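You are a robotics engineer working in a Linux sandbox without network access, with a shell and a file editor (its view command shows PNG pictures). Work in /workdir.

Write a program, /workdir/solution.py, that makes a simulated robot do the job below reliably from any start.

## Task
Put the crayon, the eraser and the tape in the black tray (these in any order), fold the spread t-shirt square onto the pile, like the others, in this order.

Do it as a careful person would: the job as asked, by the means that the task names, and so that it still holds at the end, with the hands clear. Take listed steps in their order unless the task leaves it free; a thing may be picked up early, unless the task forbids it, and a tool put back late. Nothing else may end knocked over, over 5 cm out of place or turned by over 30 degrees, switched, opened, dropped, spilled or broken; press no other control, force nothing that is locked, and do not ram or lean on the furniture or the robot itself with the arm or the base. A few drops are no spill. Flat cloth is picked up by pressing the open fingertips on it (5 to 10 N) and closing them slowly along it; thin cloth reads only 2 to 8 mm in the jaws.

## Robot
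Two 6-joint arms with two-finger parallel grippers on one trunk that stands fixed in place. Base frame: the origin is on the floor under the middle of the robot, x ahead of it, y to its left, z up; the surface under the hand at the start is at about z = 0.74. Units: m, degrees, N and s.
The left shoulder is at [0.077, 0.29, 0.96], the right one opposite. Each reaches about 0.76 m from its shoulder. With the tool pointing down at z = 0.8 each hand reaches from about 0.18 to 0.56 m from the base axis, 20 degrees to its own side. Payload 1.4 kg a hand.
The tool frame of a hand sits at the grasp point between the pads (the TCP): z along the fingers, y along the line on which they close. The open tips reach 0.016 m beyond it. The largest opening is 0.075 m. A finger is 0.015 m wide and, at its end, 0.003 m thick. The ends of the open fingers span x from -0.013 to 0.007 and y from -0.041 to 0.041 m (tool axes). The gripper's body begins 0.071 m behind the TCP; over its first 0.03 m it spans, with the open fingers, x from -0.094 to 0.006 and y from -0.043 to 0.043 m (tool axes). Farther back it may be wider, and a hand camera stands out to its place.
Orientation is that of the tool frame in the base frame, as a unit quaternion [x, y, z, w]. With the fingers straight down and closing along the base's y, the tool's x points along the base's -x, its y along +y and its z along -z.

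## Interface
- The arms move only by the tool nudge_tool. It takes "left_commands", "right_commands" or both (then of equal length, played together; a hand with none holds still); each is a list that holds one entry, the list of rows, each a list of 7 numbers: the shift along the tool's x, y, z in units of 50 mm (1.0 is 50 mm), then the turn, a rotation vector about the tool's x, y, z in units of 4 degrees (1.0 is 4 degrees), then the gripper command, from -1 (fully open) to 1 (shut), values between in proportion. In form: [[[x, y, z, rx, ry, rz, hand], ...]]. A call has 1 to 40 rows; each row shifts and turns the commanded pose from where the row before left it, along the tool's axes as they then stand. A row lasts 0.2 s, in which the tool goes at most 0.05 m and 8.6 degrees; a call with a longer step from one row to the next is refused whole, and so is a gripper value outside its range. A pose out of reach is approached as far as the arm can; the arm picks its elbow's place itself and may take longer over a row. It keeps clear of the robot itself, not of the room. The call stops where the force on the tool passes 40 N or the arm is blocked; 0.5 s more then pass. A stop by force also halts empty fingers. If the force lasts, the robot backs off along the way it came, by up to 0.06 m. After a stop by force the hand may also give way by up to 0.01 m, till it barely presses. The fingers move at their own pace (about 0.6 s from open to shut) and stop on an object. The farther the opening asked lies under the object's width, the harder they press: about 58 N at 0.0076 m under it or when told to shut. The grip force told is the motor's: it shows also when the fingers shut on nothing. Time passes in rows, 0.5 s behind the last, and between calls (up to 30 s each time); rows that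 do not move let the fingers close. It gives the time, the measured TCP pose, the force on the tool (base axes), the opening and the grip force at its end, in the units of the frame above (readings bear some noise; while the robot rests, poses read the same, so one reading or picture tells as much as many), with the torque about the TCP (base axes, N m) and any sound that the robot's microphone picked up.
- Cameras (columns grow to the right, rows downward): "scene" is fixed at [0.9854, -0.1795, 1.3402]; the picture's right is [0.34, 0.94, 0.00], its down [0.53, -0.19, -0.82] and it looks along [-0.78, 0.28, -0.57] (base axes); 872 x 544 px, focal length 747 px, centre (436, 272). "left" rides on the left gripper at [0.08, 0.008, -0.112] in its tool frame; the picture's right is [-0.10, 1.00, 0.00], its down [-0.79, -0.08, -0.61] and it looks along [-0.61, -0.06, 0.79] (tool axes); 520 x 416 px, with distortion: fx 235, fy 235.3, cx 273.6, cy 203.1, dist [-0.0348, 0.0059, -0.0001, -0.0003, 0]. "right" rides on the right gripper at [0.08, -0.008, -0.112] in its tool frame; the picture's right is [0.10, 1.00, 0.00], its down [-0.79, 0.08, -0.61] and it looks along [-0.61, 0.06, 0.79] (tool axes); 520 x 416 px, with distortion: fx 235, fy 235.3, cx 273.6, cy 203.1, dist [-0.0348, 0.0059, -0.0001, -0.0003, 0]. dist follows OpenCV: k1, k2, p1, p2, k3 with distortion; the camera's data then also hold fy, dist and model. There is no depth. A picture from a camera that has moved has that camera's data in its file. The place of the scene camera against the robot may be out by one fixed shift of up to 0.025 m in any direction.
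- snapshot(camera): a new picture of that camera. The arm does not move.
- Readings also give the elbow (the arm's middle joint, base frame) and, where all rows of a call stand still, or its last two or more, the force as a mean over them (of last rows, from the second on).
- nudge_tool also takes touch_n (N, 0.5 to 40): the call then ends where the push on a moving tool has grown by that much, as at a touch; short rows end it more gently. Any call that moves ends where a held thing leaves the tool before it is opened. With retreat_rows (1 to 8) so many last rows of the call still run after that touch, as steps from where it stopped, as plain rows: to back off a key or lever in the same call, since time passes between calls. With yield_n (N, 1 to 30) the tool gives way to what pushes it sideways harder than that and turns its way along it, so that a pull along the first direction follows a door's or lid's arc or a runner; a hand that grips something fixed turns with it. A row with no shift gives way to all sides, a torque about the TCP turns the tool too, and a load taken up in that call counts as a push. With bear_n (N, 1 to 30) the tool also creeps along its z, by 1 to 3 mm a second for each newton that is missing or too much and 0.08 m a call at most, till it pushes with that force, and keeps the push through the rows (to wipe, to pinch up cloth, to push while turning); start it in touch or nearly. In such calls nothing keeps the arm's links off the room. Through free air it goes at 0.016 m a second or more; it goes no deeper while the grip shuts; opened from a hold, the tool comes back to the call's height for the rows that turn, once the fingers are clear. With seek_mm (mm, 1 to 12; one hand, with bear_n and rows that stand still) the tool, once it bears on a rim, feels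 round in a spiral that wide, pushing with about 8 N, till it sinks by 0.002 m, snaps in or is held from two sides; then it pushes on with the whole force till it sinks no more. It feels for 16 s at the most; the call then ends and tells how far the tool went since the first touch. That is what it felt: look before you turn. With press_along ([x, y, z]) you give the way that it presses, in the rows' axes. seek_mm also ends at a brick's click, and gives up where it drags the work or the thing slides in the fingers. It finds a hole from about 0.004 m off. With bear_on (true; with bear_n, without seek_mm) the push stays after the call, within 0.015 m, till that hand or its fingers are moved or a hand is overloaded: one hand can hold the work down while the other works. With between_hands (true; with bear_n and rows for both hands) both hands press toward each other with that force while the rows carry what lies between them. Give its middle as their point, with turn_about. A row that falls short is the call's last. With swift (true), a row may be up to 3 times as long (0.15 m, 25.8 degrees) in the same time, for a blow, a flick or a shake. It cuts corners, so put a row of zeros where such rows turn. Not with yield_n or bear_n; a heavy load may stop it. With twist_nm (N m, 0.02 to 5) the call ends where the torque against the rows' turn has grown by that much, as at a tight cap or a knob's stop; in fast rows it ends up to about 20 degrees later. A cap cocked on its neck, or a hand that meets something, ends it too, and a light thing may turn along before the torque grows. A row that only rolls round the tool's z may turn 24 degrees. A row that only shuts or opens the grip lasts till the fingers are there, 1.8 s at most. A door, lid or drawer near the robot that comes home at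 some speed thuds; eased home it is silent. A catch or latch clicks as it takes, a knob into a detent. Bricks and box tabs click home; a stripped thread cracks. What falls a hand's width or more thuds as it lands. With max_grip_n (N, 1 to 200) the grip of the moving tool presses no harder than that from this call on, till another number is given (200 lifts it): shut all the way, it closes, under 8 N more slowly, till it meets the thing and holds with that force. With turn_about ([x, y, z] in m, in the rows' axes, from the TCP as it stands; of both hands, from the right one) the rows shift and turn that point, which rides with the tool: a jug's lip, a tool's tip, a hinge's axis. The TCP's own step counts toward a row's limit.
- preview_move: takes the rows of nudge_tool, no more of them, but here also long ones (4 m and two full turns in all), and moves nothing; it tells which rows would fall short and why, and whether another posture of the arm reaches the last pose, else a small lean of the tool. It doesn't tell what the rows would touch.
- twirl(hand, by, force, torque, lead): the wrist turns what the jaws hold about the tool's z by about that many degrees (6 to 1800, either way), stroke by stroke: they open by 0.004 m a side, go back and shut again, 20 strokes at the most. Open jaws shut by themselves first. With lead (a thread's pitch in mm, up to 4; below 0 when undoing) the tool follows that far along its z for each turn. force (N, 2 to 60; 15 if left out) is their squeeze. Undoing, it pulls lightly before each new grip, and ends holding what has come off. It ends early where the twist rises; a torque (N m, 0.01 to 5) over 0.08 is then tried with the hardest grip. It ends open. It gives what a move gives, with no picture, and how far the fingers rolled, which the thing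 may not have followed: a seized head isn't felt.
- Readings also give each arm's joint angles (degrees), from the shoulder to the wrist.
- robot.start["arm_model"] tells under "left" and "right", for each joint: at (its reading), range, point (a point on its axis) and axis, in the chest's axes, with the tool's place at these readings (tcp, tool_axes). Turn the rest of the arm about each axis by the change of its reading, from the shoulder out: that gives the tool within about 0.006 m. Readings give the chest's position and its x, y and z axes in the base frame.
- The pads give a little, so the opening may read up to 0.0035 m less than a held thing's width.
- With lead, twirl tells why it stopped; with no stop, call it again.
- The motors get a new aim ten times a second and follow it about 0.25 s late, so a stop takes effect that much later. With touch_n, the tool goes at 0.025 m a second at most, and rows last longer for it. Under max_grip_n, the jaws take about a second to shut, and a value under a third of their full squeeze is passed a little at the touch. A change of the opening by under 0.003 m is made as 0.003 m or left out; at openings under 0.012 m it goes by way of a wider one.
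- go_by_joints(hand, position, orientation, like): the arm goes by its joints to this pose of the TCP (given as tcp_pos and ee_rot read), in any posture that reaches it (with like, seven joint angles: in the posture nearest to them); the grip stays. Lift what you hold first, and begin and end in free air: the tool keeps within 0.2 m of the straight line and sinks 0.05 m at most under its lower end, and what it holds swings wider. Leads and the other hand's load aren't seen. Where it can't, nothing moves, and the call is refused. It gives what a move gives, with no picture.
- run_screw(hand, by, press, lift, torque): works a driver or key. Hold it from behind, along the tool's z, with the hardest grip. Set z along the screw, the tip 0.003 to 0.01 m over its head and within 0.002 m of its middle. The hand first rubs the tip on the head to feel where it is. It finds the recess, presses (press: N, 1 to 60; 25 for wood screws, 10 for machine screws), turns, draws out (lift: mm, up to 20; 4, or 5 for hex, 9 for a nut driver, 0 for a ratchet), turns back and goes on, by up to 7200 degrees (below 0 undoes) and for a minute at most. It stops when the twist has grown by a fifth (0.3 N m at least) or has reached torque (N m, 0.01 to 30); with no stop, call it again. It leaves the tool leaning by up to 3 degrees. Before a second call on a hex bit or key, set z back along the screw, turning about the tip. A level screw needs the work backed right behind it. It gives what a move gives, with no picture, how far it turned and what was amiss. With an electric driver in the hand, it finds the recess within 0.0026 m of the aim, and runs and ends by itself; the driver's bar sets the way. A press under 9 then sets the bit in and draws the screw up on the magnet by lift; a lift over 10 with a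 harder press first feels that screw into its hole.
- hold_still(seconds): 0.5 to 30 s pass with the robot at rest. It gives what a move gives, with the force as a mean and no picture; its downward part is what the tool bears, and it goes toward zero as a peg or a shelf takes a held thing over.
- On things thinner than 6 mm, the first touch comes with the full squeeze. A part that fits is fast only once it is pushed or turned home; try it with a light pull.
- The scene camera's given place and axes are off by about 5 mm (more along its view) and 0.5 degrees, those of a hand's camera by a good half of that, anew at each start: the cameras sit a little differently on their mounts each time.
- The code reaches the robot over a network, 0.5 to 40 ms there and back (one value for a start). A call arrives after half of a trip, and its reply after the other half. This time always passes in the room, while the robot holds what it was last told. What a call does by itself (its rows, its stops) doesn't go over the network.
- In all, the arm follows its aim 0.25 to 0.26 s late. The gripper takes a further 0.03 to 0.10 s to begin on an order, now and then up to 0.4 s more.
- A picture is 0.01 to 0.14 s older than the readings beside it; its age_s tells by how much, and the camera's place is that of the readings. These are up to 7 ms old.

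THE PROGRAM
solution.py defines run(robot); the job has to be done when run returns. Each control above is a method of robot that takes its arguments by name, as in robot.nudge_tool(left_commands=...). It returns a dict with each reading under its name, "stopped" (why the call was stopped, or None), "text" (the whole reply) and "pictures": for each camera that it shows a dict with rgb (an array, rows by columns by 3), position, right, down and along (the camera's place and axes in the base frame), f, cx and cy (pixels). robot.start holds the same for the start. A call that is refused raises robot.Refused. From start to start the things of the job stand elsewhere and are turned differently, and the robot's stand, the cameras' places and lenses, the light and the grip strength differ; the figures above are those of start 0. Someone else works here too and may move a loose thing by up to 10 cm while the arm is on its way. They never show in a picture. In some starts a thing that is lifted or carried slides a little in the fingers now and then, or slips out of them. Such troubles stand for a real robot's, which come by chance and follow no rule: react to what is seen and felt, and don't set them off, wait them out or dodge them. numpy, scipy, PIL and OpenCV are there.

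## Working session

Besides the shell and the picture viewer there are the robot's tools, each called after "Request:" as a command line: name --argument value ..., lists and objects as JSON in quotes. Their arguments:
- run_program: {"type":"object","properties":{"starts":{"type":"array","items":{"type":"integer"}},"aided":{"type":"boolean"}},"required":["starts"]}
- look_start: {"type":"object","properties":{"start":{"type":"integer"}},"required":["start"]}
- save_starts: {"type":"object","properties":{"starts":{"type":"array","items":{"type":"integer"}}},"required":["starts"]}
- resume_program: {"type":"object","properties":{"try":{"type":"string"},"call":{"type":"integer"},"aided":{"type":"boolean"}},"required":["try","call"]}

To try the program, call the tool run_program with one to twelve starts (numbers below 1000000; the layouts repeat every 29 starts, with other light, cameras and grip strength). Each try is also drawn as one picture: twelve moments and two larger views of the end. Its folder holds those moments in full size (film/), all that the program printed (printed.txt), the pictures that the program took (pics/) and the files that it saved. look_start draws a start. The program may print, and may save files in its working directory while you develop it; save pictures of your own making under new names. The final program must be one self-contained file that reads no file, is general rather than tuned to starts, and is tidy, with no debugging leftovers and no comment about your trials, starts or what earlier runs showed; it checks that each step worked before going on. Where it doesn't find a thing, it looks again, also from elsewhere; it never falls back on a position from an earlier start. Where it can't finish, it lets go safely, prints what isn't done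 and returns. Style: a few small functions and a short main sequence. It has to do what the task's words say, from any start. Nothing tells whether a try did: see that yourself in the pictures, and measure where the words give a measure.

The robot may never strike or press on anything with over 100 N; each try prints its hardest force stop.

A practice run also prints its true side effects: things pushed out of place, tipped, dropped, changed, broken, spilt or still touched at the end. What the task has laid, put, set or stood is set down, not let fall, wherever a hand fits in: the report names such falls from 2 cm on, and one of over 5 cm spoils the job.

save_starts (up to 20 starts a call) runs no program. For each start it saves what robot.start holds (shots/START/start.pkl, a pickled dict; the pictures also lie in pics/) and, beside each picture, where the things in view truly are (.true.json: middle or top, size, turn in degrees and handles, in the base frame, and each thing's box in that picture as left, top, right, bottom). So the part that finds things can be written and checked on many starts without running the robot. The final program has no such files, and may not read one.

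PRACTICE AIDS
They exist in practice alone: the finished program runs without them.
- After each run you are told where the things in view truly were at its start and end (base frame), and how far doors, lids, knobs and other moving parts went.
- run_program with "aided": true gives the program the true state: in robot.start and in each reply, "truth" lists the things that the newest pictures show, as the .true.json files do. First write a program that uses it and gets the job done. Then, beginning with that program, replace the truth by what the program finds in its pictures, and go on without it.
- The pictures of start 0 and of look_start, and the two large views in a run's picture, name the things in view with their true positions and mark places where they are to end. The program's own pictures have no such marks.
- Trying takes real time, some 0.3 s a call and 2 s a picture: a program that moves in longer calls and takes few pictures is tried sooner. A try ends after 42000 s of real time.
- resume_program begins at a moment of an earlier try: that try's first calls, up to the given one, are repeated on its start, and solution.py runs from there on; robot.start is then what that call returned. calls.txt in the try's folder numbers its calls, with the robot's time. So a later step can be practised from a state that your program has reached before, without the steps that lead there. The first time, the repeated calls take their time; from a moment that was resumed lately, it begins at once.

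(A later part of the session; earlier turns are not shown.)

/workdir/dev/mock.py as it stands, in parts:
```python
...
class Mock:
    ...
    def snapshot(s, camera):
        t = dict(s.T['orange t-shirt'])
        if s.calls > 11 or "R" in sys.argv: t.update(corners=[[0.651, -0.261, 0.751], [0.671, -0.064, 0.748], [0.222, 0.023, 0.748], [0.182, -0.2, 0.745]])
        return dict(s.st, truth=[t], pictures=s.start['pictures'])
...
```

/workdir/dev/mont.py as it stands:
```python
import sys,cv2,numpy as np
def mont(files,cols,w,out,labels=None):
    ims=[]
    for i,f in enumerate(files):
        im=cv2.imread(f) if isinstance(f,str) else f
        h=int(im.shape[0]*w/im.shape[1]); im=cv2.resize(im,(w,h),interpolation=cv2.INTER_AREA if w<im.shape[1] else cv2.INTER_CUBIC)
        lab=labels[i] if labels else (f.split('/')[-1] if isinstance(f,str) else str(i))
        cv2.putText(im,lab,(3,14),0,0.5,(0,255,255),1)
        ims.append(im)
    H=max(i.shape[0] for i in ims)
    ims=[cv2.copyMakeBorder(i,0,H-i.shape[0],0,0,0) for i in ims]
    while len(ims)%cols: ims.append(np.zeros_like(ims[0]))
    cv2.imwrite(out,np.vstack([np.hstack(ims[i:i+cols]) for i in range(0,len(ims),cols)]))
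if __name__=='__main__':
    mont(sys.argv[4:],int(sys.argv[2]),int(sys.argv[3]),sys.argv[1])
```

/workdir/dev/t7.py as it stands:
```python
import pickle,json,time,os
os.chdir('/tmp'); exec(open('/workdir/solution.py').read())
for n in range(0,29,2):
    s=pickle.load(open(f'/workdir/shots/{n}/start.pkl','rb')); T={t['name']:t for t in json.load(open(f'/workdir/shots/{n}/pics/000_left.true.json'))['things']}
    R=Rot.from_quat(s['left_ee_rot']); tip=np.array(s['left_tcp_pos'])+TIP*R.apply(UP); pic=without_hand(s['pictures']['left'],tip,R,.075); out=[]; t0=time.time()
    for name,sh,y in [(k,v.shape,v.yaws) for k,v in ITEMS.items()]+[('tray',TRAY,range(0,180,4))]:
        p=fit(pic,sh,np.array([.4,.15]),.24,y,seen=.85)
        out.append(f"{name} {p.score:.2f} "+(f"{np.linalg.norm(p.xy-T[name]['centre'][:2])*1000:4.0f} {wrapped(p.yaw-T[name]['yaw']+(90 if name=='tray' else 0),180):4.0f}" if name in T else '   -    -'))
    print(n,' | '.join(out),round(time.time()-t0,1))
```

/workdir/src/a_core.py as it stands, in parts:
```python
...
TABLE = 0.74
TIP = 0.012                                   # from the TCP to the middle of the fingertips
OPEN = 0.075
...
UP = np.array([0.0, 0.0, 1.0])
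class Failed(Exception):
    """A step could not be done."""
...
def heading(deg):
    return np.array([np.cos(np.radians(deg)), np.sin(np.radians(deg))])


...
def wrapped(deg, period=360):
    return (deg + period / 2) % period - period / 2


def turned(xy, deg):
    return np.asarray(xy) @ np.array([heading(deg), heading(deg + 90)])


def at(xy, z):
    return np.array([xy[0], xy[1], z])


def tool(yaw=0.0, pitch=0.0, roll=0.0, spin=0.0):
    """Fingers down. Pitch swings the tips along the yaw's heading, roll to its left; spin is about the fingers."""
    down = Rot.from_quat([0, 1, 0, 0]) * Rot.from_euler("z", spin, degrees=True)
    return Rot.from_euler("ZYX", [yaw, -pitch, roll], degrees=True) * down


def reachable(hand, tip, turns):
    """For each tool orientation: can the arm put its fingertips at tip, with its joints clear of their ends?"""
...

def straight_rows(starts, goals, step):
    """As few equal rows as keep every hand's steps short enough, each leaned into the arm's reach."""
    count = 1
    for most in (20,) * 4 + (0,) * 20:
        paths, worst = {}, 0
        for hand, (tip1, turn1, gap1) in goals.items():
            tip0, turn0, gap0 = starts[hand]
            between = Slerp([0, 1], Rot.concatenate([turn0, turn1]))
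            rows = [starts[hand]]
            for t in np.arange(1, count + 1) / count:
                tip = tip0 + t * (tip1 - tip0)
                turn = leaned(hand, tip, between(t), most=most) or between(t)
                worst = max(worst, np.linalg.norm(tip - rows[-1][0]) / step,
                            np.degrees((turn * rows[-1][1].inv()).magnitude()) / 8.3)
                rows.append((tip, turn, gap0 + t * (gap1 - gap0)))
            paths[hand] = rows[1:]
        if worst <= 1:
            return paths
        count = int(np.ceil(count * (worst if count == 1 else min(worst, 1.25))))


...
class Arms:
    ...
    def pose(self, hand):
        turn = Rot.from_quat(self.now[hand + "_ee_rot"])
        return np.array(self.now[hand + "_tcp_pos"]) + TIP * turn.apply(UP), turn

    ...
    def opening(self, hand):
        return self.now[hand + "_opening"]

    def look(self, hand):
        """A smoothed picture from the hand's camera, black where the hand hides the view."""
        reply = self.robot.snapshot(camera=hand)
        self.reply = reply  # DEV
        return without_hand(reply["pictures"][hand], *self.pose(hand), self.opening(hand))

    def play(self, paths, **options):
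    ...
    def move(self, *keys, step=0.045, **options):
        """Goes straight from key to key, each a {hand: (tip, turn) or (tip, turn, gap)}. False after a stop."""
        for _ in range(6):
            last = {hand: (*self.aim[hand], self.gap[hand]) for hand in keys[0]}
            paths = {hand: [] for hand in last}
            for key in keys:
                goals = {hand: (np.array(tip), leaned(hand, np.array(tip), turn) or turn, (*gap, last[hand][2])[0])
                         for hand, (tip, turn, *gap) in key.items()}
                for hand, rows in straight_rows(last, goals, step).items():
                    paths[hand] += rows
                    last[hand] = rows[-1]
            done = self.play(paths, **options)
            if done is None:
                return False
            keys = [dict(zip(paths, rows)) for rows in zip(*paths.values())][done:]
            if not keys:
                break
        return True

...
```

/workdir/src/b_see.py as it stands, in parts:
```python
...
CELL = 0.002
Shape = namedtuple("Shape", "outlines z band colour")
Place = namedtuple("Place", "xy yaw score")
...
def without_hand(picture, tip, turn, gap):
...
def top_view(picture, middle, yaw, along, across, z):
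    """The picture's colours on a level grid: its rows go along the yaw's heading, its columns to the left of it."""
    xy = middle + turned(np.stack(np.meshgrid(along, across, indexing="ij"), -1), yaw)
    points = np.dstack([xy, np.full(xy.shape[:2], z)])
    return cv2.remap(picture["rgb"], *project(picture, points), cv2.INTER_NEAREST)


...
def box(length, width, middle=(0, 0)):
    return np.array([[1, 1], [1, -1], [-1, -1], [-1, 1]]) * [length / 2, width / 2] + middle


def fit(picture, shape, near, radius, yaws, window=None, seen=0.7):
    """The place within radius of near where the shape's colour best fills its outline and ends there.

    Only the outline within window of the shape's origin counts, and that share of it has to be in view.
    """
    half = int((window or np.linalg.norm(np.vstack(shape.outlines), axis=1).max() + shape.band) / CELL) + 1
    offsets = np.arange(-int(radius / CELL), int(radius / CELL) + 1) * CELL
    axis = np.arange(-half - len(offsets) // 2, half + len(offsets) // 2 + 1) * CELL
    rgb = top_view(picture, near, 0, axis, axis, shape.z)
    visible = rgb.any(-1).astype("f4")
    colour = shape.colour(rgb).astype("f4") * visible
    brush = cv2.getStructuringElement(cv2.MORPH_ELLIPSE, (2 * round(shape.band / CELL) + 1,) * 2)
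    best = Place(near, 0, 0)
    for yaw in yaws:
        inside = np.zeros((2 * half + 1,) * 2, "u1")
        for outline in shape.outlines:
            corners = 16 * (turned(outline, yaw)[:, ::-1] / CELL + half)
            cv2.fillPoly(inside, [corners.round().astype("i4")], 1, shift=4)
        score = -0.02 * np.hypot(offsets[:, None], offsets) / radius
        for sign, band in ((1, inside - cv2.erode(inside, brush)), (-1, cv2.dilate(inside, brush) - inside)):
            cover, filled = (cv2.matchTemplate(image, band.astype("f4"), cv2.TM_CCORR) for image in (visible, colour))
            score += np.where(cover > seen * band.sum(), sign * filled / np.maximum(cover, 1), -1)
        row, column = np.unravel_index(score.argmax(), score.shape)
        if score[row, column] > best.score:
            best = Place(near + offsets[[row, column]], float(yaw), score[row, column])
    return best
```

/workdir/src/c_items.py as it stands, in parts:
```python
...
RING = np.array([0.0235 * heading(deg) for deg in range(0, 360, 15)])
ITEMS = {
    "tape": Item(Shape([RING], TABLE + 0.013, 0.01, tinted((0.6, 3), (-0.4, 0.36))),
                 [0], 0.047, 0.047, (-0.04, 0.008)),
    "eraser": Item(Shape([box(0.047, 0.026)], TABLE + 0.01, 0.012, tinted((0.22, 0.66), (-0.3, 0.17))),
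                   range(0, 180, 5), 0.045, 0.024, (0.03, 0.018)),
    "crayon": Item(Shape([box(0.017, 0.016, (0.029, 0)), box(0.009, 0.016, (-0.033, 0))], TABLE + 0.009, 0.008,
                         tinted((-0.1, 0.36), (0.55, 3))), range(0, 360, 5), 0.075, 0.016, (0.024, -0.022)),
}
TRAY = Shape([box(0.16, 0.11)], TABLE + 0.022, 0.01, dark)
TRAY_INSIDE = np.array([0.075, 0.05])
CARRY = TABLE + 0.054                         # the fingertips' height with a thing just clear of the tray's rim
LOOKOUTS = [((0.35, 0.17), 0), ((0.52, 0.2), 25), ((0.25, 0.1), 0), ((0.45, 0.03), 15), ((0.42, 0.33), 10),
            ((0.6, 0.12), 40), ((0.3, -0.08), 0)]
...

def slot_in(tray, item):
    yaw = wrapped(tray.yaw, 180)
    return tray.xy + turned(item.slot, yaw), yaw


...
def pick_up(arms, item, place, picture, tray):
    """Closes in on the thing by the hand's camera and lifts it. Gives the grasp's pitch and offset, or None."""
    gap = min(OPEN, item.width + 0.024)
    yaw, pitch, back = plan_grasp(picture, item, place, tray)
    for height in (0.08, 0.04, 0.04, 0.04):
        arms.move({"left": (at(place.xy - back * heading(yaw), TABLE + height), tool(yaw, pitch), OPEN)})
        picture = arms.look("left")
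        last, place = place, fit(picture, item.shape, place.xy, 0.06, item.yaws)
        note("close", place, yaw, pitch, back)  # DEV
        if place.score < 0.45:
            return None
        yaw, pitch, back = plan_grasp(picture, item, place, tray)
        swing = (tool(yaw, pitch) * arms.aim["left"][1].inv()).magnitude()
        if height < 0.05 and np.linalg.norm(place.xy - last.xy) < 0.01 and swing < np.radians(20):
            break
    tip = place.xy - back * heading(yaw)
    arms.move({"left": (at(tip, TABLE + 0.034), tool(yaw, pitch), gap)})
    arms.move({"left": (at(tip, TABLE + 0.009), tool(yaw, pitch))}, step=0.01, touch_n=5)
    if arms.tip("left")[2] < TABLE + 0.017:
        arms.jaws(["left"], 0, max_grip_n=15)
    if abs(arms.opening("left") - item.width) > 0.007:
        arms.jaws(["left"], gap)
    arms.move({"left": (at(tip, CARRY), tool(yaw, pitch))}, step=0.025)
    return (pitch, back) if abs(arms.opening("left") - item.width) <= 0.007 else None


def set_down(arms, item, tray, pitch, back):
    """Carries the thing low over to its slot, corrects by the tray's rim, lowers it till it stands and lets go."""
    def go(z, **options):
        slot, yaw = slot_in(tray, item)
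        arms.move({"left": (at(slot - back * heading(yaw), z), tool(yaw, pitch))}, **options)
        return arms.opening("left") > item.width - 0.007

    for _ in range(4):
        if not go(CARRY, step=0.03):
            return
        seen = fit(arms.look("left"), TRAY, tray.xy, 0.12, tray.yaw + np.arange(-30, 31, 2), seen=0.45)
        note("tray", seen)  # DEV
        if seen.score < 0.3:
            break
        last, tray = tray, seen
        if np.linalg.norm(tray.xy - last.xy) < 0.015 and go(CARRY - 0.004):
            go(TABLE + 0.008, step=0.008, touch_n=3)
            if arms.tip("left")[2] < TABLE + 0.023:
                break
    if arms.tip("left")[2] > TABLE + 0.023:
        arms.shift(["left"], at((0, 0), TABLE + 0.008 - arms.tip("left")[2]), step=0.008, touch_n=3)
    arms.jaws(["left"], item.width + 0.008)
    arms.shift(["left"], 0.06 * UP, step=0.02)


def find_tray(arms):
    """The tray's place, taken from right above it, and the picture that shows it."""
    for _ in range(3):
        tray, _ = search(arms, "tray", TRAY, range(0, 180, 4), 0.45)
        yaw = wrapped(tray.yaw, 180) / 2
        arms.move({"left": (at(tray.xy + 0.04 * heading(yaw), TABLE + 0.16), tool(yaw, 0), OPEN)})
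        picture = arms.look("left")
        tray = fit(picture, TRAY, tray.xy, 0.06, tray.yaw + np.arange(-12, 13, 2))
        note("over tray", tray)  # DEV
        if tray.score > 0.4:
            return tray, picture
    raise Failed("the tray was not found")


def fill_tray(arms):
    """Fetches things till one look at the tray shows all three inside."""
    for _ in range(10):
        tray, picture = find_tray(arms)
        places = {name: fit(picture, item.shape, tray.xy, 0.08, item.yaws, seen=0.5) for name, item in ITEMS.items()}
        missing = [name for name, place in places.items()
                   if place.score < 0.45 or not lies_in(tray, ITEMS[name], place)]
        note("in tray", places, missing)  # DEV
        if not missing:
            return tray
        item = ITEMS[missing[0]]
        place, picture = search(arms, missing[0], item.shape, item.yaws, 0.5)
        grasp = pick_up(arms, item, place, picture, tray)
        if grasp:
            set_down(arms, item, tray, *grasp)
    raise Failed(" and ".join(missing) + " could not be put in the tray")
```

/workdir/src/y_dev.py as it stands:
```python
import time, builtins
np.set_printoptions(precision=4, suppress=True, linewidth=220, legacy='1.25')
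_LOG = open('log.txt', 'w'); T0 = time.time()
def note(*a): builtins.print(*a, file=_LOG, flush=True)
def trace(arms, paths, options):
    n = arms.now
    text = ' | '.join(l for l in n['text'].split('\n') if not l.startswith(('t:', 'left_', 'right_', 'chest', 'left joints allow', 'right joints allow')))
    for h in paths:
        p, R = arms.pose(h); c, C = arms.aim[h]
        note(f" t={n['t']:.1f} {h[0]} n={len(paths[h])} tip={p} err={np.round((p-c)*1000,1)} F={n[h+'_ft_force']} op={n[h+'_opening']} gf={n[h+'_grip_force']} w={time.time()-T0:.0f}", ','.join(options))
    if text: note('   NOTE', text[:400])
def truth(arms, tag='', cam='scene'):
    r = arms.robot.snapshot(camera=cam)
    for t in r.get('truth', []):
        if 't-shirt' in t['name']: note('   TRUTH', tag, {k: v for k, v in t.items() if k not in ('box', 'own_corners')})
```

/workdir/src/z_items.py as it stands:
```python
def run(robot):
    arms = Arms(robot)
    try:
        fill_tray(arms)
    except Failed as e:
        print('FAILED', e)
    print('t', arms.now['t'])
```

View /workdir/dev/m1.png

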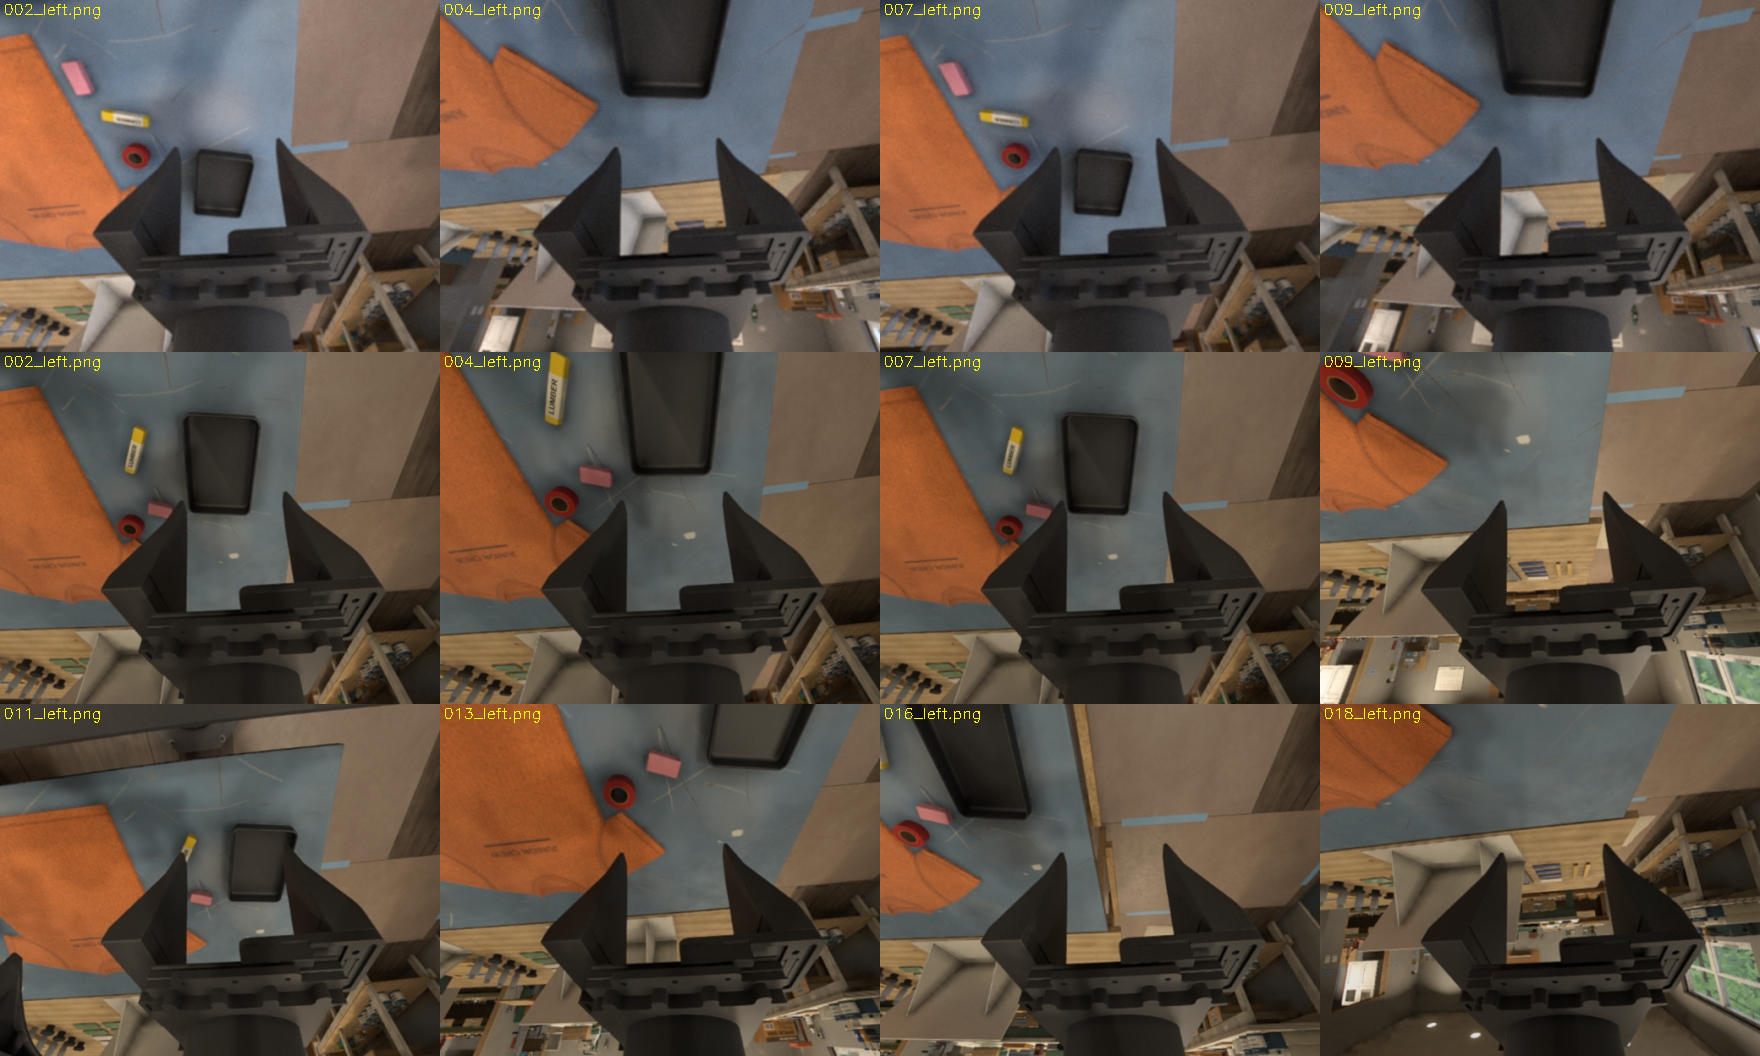

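```bash
cd /workdir; cat > dev/vis.py <<'E'
import os,json,glob,sys; sys.path.insert(0,'/workdir/dev')
from mont import mont
os.chdir('/tmp')
for _f in ('a_core','b_see','c_items','d_shirt'):
    if os.path.exists(f'/workdir/src/{_f}.py'): exec(open(f'/workdir/src/{_f}.py').read())
os.chdir('/workdir')
def load(f,gap=0.075):
    c=json.load(open(f[:-4]+'.json')); c={k:np.array(v) if isinstance(v,list) else v for k,v in c.items()}; c['rgb']=cv2.imread(f)[...,::-1].copy()
    if 'scene' in f: c.update(dist=np.zeros(5),fy=c['f']); return c
    s=1 if 'left' in f else -1
    M=np.array([[-.1*s,1,0],[-.79,-.08*s,-.61],[-.61,-.06*s,.79]]); R=Rot.from_matrix(np.array([c['right'],c['down'],c['along']]).T@np.linalg.inv(M.T))
    tip=c['position']-R.apply([.08,.008*s,-.112-TIP]); return without_hand(c,tip,R,gap)
def show(pic,shape,place,half=0.06,size=240):
    g=np.linspace(half,-half,size); rgb=top_view(pic,place.xy,0,g,g,shape.z); m=(shape.colour(rgb)*rgb.any(-1)*255).astype('u1'); im=np.hstack([rgb[...,::-1],np.dstack([m]*3)]).copy()
    for o in shape.outlines:
        p=((half-turned(o,place.yaw)[:,::-1])/(2*half)*size).astype('i4'); cv2.polylines(im,[p,p+[size,0]],True,(0,255,0),1)
    return im
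E
cat > dev/t8.py <<'E'
exec(open('/workdir/dev/vis.py').read())
ims=[];lab=[]
for d,idx,xy in (('012_start22',(1,4,6),(.486,-.043)),('012_start18',(6,7,8),(.527,.08))):
    fs=sorted(glob.glob(f'runs/{d}/pics/*left.png'))
    for i in idx:
        pic=load(fs[i]); p=fit(pic,ITEMS['tape'].shape,np.array(xy),.06,[0],seen=.5); ims.append(show(pic,ITEMS['tape'].shape,p)); lab.append(f'{fs[i][-12:]} {p.xy.round(3)} {p.score:.2f}')
mont(ims,3,480,'dev/m1.png',lab)
E
python3 dev/t8.py; grep -m1 -B3 -A3 "^close" runs/012_start18/log.txt | cut -c1-200
```

```text
 t=10.7 l n=6 tip=[0.3514 0.1667 0.94  ] err=[ 1.4 -3.3  0. ] F=[4.3, -1.5, 1.3] op=0.0749 gf=0.2 w=33 
search tape (0.35, 0.17) Place(xy=array([0.502, 0.096]), yaw=0.0, score=0.6848395345352803)
 t=12.4 l n=5 tip=[0.5064 0.0952 0.8211] err=[ 4.4 -0.8  1.1] F=[-5.4, 1.6, 0.5] op=0.0749 gf=0.1 w=38 
close Place(xy=array([0.562, 0.054]), yaw=0.0, score=0.4173807179711846) 330.0 4 0
 t=13.9 l n=5 tip=[0.3454 0.1711 0.9413] err=[-4.6  1.1  1.3] F=[3.3, -2.4, 0.2] op=0.0749 gf=0.0 w=42 
search tray (0.35, 0.17) Place(xy=array([0.318, 0.076]), yaw=0.0, score=0.13965031427965074)
 t=15.7 l n=4 tip=[0.5203 0.1996 0.9379] err=[ 0.3 -0.4 -2.1] F=[-3.2, 0.9, -1.2] op=0.0749 gf=0.2 w=47 
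```

View /workdir/dev/m1.png

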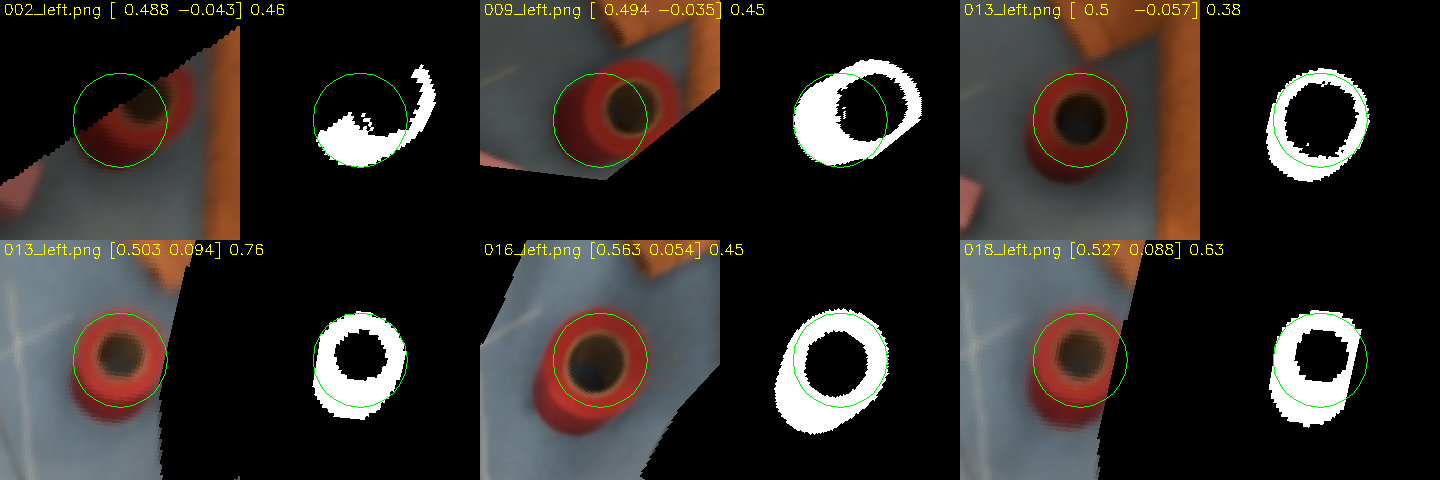

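```bash
cd /workdir; python3 - <<'E'
import re
def sub(f,a,b,n=1):
    s=open(f).read(); assert a in s,(f,a); open(f,'w').write(s.replace(a,b) if n==0 else s.replace(a,b,n))
A,B,C='src/a_core.py','src/b_see.py','src/c_items.py'
sub(A,'''        reply = self.robot.snapshot(camera=hand)
        self.reply = reply  # DEV
        return without_hand(reply["pictures"][hand], *self.pose(hand), self.opening(hand))
''','''        self.now = self.robot.hold_still(seconds=0.5)
        picture = self.robot.snapshot(camera=hand)["pictures"][hand]
        return without_hand(picture, *self.pose(hand), self.opening(hand))
''')
sub(A,'''def straight_rows(''','''def facing(hand, point, distance, yaw=0.0):
    """The most upright pose, jaws open, whose fingers point at the point from that distance."""
    for pitch in range(0, 70, 3):
        tip = point - distance * tool(yaw, pitch).apply(UP)
        if reachable(hand, tip, tool(yaw, pitch))[0]:
            return tip, tool(yaw, pitch), OPEN
    return point + distance * UP, tool(yaw), OPEN


def straight_rows(''')
sub(A,'''        for _ in range(6):
            last =''','''        for _ in range(4):
            last =''')
sub(B,'"outlines z band colour"','"outlines z height band colour"')
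sub(B,'''    half = int((window or np.linalg.norm(np.vstack(shape.outlines), axis=1).max() + shape.band) / CELL) + 1
''','''    smear = shape.height * (near - picture["position"][:2]) / (picture["position"][2] - shape.z)
    size = np.linalg.norm(np.vstack(shape.outlines), axis=1).max() + np.linalg.norm(smear) / 2 + shape.band
    half = int((window or size) / CELL) + 1
''')
sub(B,'''            corners = 16 * (turned(outline, yaw)[:, ::-1] / CELL + half)
            cv2.fillPoly(inside, [corners.round().astype("i4")], 1, shift=4)
''','''            for offset in np.linspace(-smear / 2, smear / 2, 5):
                corners = 16 * ((turned(outline, yaw) + offset)[:, ::-1] / CELL + half)
                cv2.fillPoly(inside, [corners.round().astype("i4")], 1, shift=4)
''')
sub(C,'Shape([RING], TABLE + 0.013, 0.01,','Shape([RING], TABLE + 0.01, 0.019, 0.008,')
sub(C,'Shape([box(0.047, 0.026)], TABLE + 0.01, 0.012,','Shape([box(0.044, 0.023)], TABLE + 0.009, 0.014, 0.01,')
sub(C,'TABLE + 0.009, 0.008,\n','TABLE + 0.008, 0.014, 0.008,\n')
sub(C,'TRAY = Shape([box(0.16, 0.11)], TABLE + 0.022, 0.01, dark)','TRAY = Shape([box(0.156, 0.106)], TABLE + 0.016, 0.022, 0.008, dark)')
s=open(C).read()
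i,j=s.index('LOOKOUTS ='),s.index('def slot_in')
s=s[:i]+'''LOOKOUTS = np.array([(0.4, 0.15), (0.56, 0.18), (0.26, 0.12), (0.45, 0), (0.45, 0.33), (0.72, 0.12), (0.3, -0.08)])


def search(arms, hand, name, shape, yaws, lookouts, least, **options):
    """Looks at one spot after another till the hand's camera shows the thing clearly."""
    for xy in lookouts:
        arms.move({hand: facing(hand, at(xy, TABLE), 0.22)})
        picture = arms.look(hand)
        place = fit(picture, shape, xy, 0.2, yaws, **options)
        place = fit(picture, shape, place.xy, 0.02, yaws, **options)
        note("search", name, xy, place)  # DEV
        if place.score > least:
            return place, picture
    raise Failed(f"the {name} was not found")


'''+s[j:]
open(C,'w').write(s)
sub(C,'''    for height in (0.08, 0.04, 0.04, 0.04):
        arms.move({"left": (at(place.xy - back * heading(yaw), TABLE + height), tool(yaw, pitch), OPEN)})
''','''    for height in (0.09, 0.042, 0.042, 0.042):
        short = back + height * np.tan(np.radians(pitch))
        arms.move({"left": (at(place.xy - short * heading(yaw), TABLE + height), tool(yaw, pitch), OPEN)})
''')
sub(C,'''        tray, _ = search(arms, "tray", TRAY, range(0, 180, 4), 0.45)
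        yaw = wrapped(tray.yaw, 180) / 2
        arms.move({"left": (at(tray.xy + 0.04 * heading(yaw), TABLE + 0.16), tool(yaw, 0), OPEN)})
''','''        tray, _ = search(arms, "left", "tray", TRAY, range(0, 180, 4), lookouts, 0.45)
        arms.move({"left": facing("left", at(tray.xy, TABLE), 0.2, wrapped(tray.yaw, 180) / 2)})
''')
sub(C,'def find_tray(arms):','def find_tray(arms, lookouts):')
sub(C,'''    for _ in range(10):
        tray, picture = find_tray(arms)
''','''    lookouts = LOOKOUTS
    for _ in range(10):
        tray, picture = find_tray(arms, lookouts)
        lookouts = [tray.xy, *LOOKOUTS]
''')
sub(C,'search(arms, missing[0], item.shape, item.yaws, 0.5)','search(arms, "left", missing[0], item.shape, item.yaws, LOOKOUTS, 0.5, seen=0.85)')
sub('src/z_items.py','    try:\n','    try:\n        arms.move({"right": ((0.33, -0.45, 0.97), tool(-20))})\n')
E
cat src/a_core.py src/b_see.py src/c_items.py src/y_dev.py src/z_items.py > solution.py; python3 dev/t7.py | head -8
```

```text
0 tape 0.11   13  -66 | eraser 0.79   15   -9 | crayon 0.57   15   -7 | tray 0.18   61   -3 1.1
2 tape 0.73   13   68 | eraser 0.69   14    7 | crayon 0.63    7   -3 | tray 0.10  117   33 1.0
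4 tape 0.83    4   86 | eraser 0.71    2    3 | crayon 0.63    2   -8 | tray 0.16   80   87 1.0
6 tape 0.85   17  -72 | eraser 0.72   18    1 | crayon 0.51   17   -5 | tray 0.16  229  -34 1.0
8 tape 0.00  136   66 | eraser 0.87   10    5 | crayon 0.67   25    7 | tray 0.38    4    6 1.1
10 tape 0.70   24  -80 | eraser 0.77   17    9 | crayon 0.66   15   -1 | tray 0.15  218  -74 1.1
12 tape 0.15   30   74 | eraser 0.83   14   -4 | crayon 0.51   11    3 | tray 0.16   55   27 1.0
14 tape 0.39    6   88 | eraser 0.64    6  -23 | crayon 0.56    4   -1 | tray 0.09  113  -73 1.0
```

Request:
run_program --starts '[1,18,12,2,22,25]' --aided true

```text
start 1: the program ran to its end; ended at 404 s after 480 calls; force stops 0; side effects: eraser was let fall 4 cm into its place; picture: runs/013_start1/film.png
truly, at the start (base frame, m): crayon middle [0.198, 0.061, 0.748], turned -98.0 degrees; black tray top [0.484, 0.238, 0.744], turned -89.0 degrees; eraser middle [0.331, 0.209, 0.748], turned 115.0 degrees; tape middle [0.434, 0.126, 0.749], turned -74.0 degrees; orange t-shirt middle [0.454, -0.17, 0.742], its own corners (two of the hem, then the upper outer ends) [[0.194, 0.012, 0.742], [0.194, -0.352, 0.743], [0.581, -0.445, 0.743], [0.581, 0.104, 0.743]], the middle of its top edge [0.678, -0.17, 0.742], 100% lying open; tray middle [0.484, 0.238, 0.754], turned -89.0 degrees
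truly, at the end (base frame, m): crayon middle [0.198, 0.061, 0.748], turned -98.0 degrees; black tray top [0.484, 0.238, 0.744], turned -89.0 degrees; eraser middle [0.531, 0.256, 0.752], turned -178.0 degrees; tape middle [0.445, 0.24, 0.753], turned -57.0 degrees; orange t-shirt middle [0.454, -0.17, 0.742], its own corners (two of the hem, then the upper outer ends) [[0.194, 0.012, 0.742], [0.194, -0.352, 0.743], [0.581, -0.445, 0.743], [0.581, 0.104, 0.743]], the middle of its top edge [0.678, -0.17, 0.742], 100% lying open; folded orange t-shirt middle [0.332, -0.486, 0.771], turned -89.0 degrees; folded orange t-shirt middle [0.329, -0.483, 0.75], turned -91.0 degrees; tray middle [0.484, 0.238, 0.754], turned -89.0 degrees
FAILED crayon could not be put in the tray
t 404.4

start 18: the program ran to its end; ended at 94 s after 98 calls; force stops 0; side effects: none; picture: runs/013_start18/film.png
truly, at the start (base frame, m): crayon middle [0.716, 0.148, 0.748], turned -14.0 degrees; black tray top [0.516, 0.253, 0.744], turned -113.0 degrees; eraser middle [0.419, 0.084, 0.748], turned -135.0 degrees; tape middle [0.527, 0.08, 0.749], turned -84.0 degrees; orange t-shirt middle [0.554, -0.17, 0.742], its own corners (two of the hem, then the upper outer ends) [[0.294, 0.012, 0.742], [0.294, -0.352, 0.743], [0.681, -0.445, 0.743], [0.681, 0.104, 0.743]], the middle of its top edge [0.778, -0.17, 0.742], 100% lying open; tray middle [0.516, 0.253, 0.754], turned -113.0 degrees
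truly, at the end (base frame, m): crayon middle [0.716, 0.148, 0.748], turned -14.0 degrees; black tray top [0.516, 0.253, 0.744], turned -113.0 degrees; eraser middle [0.565, 0.254, 0.752], turned 158.0 degrees; tape middle [0.487, 0.281, 0.753], turned -71.0 degrees; orange t-shirt middle [0.554, -0.17, 0.742], its own corners (two of the hem, then the upper outer ends) [[0.294, 0.012, 0.742], [0.294, -0.352, 0.743], [0.681, -0.445, 0.743], [0.681, 0.104, 0.743]], the middle of its top edge [0.778, -0.17, 0.742], 100% lying open; tray middle [0.516, 0.253, 0.754], turned -113.0 degrees; folded orange t-shirt middle [0.432, -0.486, 0.771], turned -89.0 degrees; folded orange t-shirt middle [0.429, -0.483, 0.75], turned -91.0 degrees
FAILED a thing lies out of reach
t 93.5

start 12: the program ran to its end; ended at 121 s after 125 calls; force stops 0; side effects: crayon was let fall 2 cm into its place; eraser was let fall 2 cm into its place; picture: runs/013_start12/film.png
truly, at the start (base frame, m): crayon middle [0.376, -0.001, 0.748], turned -108.0 degrees; black tray top [0.54, 0.136, 0.744], turned -105.0 degrees; eraser middle [0.307, -0.046, 0.748], turned 179.0 degrees; tape middle [0.448, -0.011, 0.749], turned -74.0 degrees; orange t-shirt middle [0.504, -0.27, 0.742], its own corners (two of the hem, then the upper outer ends) [[0.244, -0.088, 0.742], [0.244, -0.452, 0.743], [0.631, -0.545, 0.743], [0.631, 0.004, 0.743]], the middle of its top edge [0.728, -0.27, 0.742], 100% lying open; tray middle [0.54, 0.136, 0.754], turned -105.0 degrees
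truly, at the end (base frame, m): crayon middle [0.564, 0.105, 0.752], turned -14.0 degrees; black tray top [0.54, 0.136, 0.744], turned -105.0 degrees; eraser middle [0.583, 0.137, 0.752], turned 166.0 degrees; tape middle [0.505, 0.149, 0.753], turned -41.0 degrees; orange t-shirt middle [0.504, -0.27, 0.742], its own corners (two of the hem, then the upper outer ends) [[0.244, -0.088, 0.742], [0.244, -0.452, 0.743], [0.631, -0.545, 0.743], [0.631, 0.004, 0.743]], the middle of its top edge [0.728, -0.27, 0.742], 100% lying open; tray middle [0.54, 0.136, 0.754], turned -105.0 degrees; folded orange t-shirt middle [0.382, -0.586, 0.771], turned -89.0 degrees; folded orange t-shirt middle [0.379, -0.583, 0.75], turned -91.0 degrees
t 120.5

start 2: the program ran to its end; ended at 175 s after 181 calls; force stops 0; side effects: none; picture: runs/013_start2/film.png
truly, at the start (base frame, m): crayon middle [0.397, 0.247, 0.748], turned -67.0 degrees; black tray top [0.622, 0.237, 0.744], turned -59.0 degrees; eraser middle [0.427, 0.073, 0.748], turned -82.0 degrees; tape middle [0.501, 0.099, 0.749], turned -68.0 degrees; orange t-shirt middle [0.504, -0.17, 0.742], its own corners (two of the hem, then the upper outer ends) [[0.244, 0.012, 0.742], [0.244, -0.352, 0.743], [0.631, -0.445, 0.743], [0.631, 0.104, 0.743]], the middle of its top edge [0.728, -0.17, 0.742], 100% lying open; tray middle [0.622, 0.237, 0.754], turned -59.0 degrees; folded orange t-shirt middle [0.382, -0.486, 0.771], turned -89.0 degrees; folded orange t-shirt middle [0.379, -0.483, 0.75], turned -91.0 degrees
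truly, at the end (base frame, m): crayon middle [0.397, 0.247, 0.748], turned -67.0 degrees; black tray top [0.622, 0.237, 0.744], turned -59.0 degrees; eraser middle [0.642, 0.272, 0.752], turned 32.0 degrees; tape middle [0.584, 0.225, 0.753], turned -10.0 degrees; orange t-shirt middle [0.504, -0.17, 0.742], its own corners (two of the hem, then the upper outer ends) [[0.244, 0.012, 0.742], [0.244, -0.352, 0.743], [0.631, -0.445, 0.743], [0.631, 0.104, 0.743]], the middle of its top edge [0.728, -0.17, 0.742], 100% lying open; folded orange t-shirt middle [0.382, -0.486, 0.771], turned -89.0 degrees; folded orange t-shirt middle [0.379, -0.483, 0.75], turned -91.0 degrees; tray middle [0.622, 0.237, 0.754], turned -59.0 degrees
FAILED crayon could not be put in the tray
t 174.9

start 22: the program ran to its end; ended at 120 s after 117 calls; force stops 0; side effects: none; picture: runs/013_start22/film.png
truly, at the start (base frame, m): crayon middle [0.344, 0.019, 0.748], turned 147.0 degrees; black tray top [0.385, 0.151, 0.744], turned -99.0 degrees; eraser middle [0.454, 0.028, 0.748], turned -112.0 degrees; tape middle [0.486, -0.043, 0.749], turned -93.0 degrees; orange t-shirt middle [0.504, -0.27, 0.742], its own corners (two of the hem, then the upper outer ends) [[0.244, -0.088, 0.742], [0.244, -0.452, 0.743], [0.631, -0.545, 0.743], [0.631, 0.004, 0.743]], the middle of its top edge [0.728, -0.27, 0.742], 100% lying open; tray middle [0.385, 0.151, 0.754], turned -99.0 degrees; folded orange t-shirt middle [0.382, -0.586, 0.771], turned -89.0 degrees
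truly, at the end (base frame, m): crayon middle [0.41, 0.126, 0.752], turned 174.0 degrees; black tray top [0.385, 0.149, 0.744], turned -98.0 degrees; eraser middle [0.434, 0.16, 0.752], turned -7.0 degrees; tape middle [0.351, 0.161, 0.753], turned -45.0 degrees; orange t-shirt middle [0.504, -0.27, 0.742], its own corners (two of the hem, then the upper outer ends) [[0.244, -0.088, 0.742], [0.244, -0.452, 0.743], [0.631, -0.545, 0.743], [0.631, 0.004, 0.743]], the middle of its top edge [0.728, -0.27, 0.742], 100% lying open; tray middle [0.385, 0.149, 0.754], turned -98.0 degrees; folded orange t-shirt middle [0.382, -0.586, 0.771], turned -89.0 degrees; folded orange t-shirt middle [0.379, -0.583, 0.75], turned -91.0 degrees
t 119.8

start 25: the program ran to its end; ended at 128 s after 131 calls; force stops 0; side effects: crayon was let fall 3 cm into its place; eraser was let fall 3 cm into its place; tape was let fall 2 cm into its place; picture: runs/013_start25/film.png
truly, at the start (base frame, m): crayon middle [0.266, 0.076, 0.748], turned -107.0 degrees; black tray top [0.563, 0.236, 0.744], turned -126.0 degrees; eraser middle [0.378, 0.114, 0.748], turned -147.0 degrees; tape middle [0.484, 0.086, 0.749], turned -121.0 degrees; orange t-shirt middle [0.504, -0.17, 0.742], its own corners (two of the hem, then the upper outer ends) [[0.244, 0.012, 0.742], [0.244, -0.352, 0.743], [0.631, -0.445, 0.743], [0.631, 0.104, 0.743]], the middle of its top edge [0.728, -0.17, 0.742], 100% lying open; tray middle [0.563, 0.236, 0.754], turned -126.0 degrees; folded orange t-shirt middle [0.382, -0.486, 0.771], turned -89.0 degrees; folded orange t-shirt middle [0.379, -0.483, 0.75], turned -91.0 degrees
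truly, at the end (base frame, m): crayon middle [0.58, 0.208, 0.752], turned -35.0 degrees; black tray top [0.563, 0.236, 0.744], turned -126.0 degrees; eraser middle [0.618, 0.231, 0.752], turned 152.0 degrees; tape middle [0.53, 0.255, 0.753], turned -127.0 degrees; orange t-shirt middle [0.504, -0.17, 0.742], its own corners (two of the hem, then the upper outer ends) [[0.244, 0.012, 0.742], [0.244, -0.352, 0.743], [0.631, -0.445, 0.743], [0.631, 0.104, 0.743]], the middle of its top edge [0.728, -0.17, 0.742], 100% lying open; tray middle [0.563, 0.236, 0.754], turned -126.0 degrees; folded orange t-shirt middle [0.382, -0.486, 0.771], turned -89.0 degrees; folded orange t-shirt middle [0.379, -0.483, 0.75], turned -91.0 degrees
t 128.0
```

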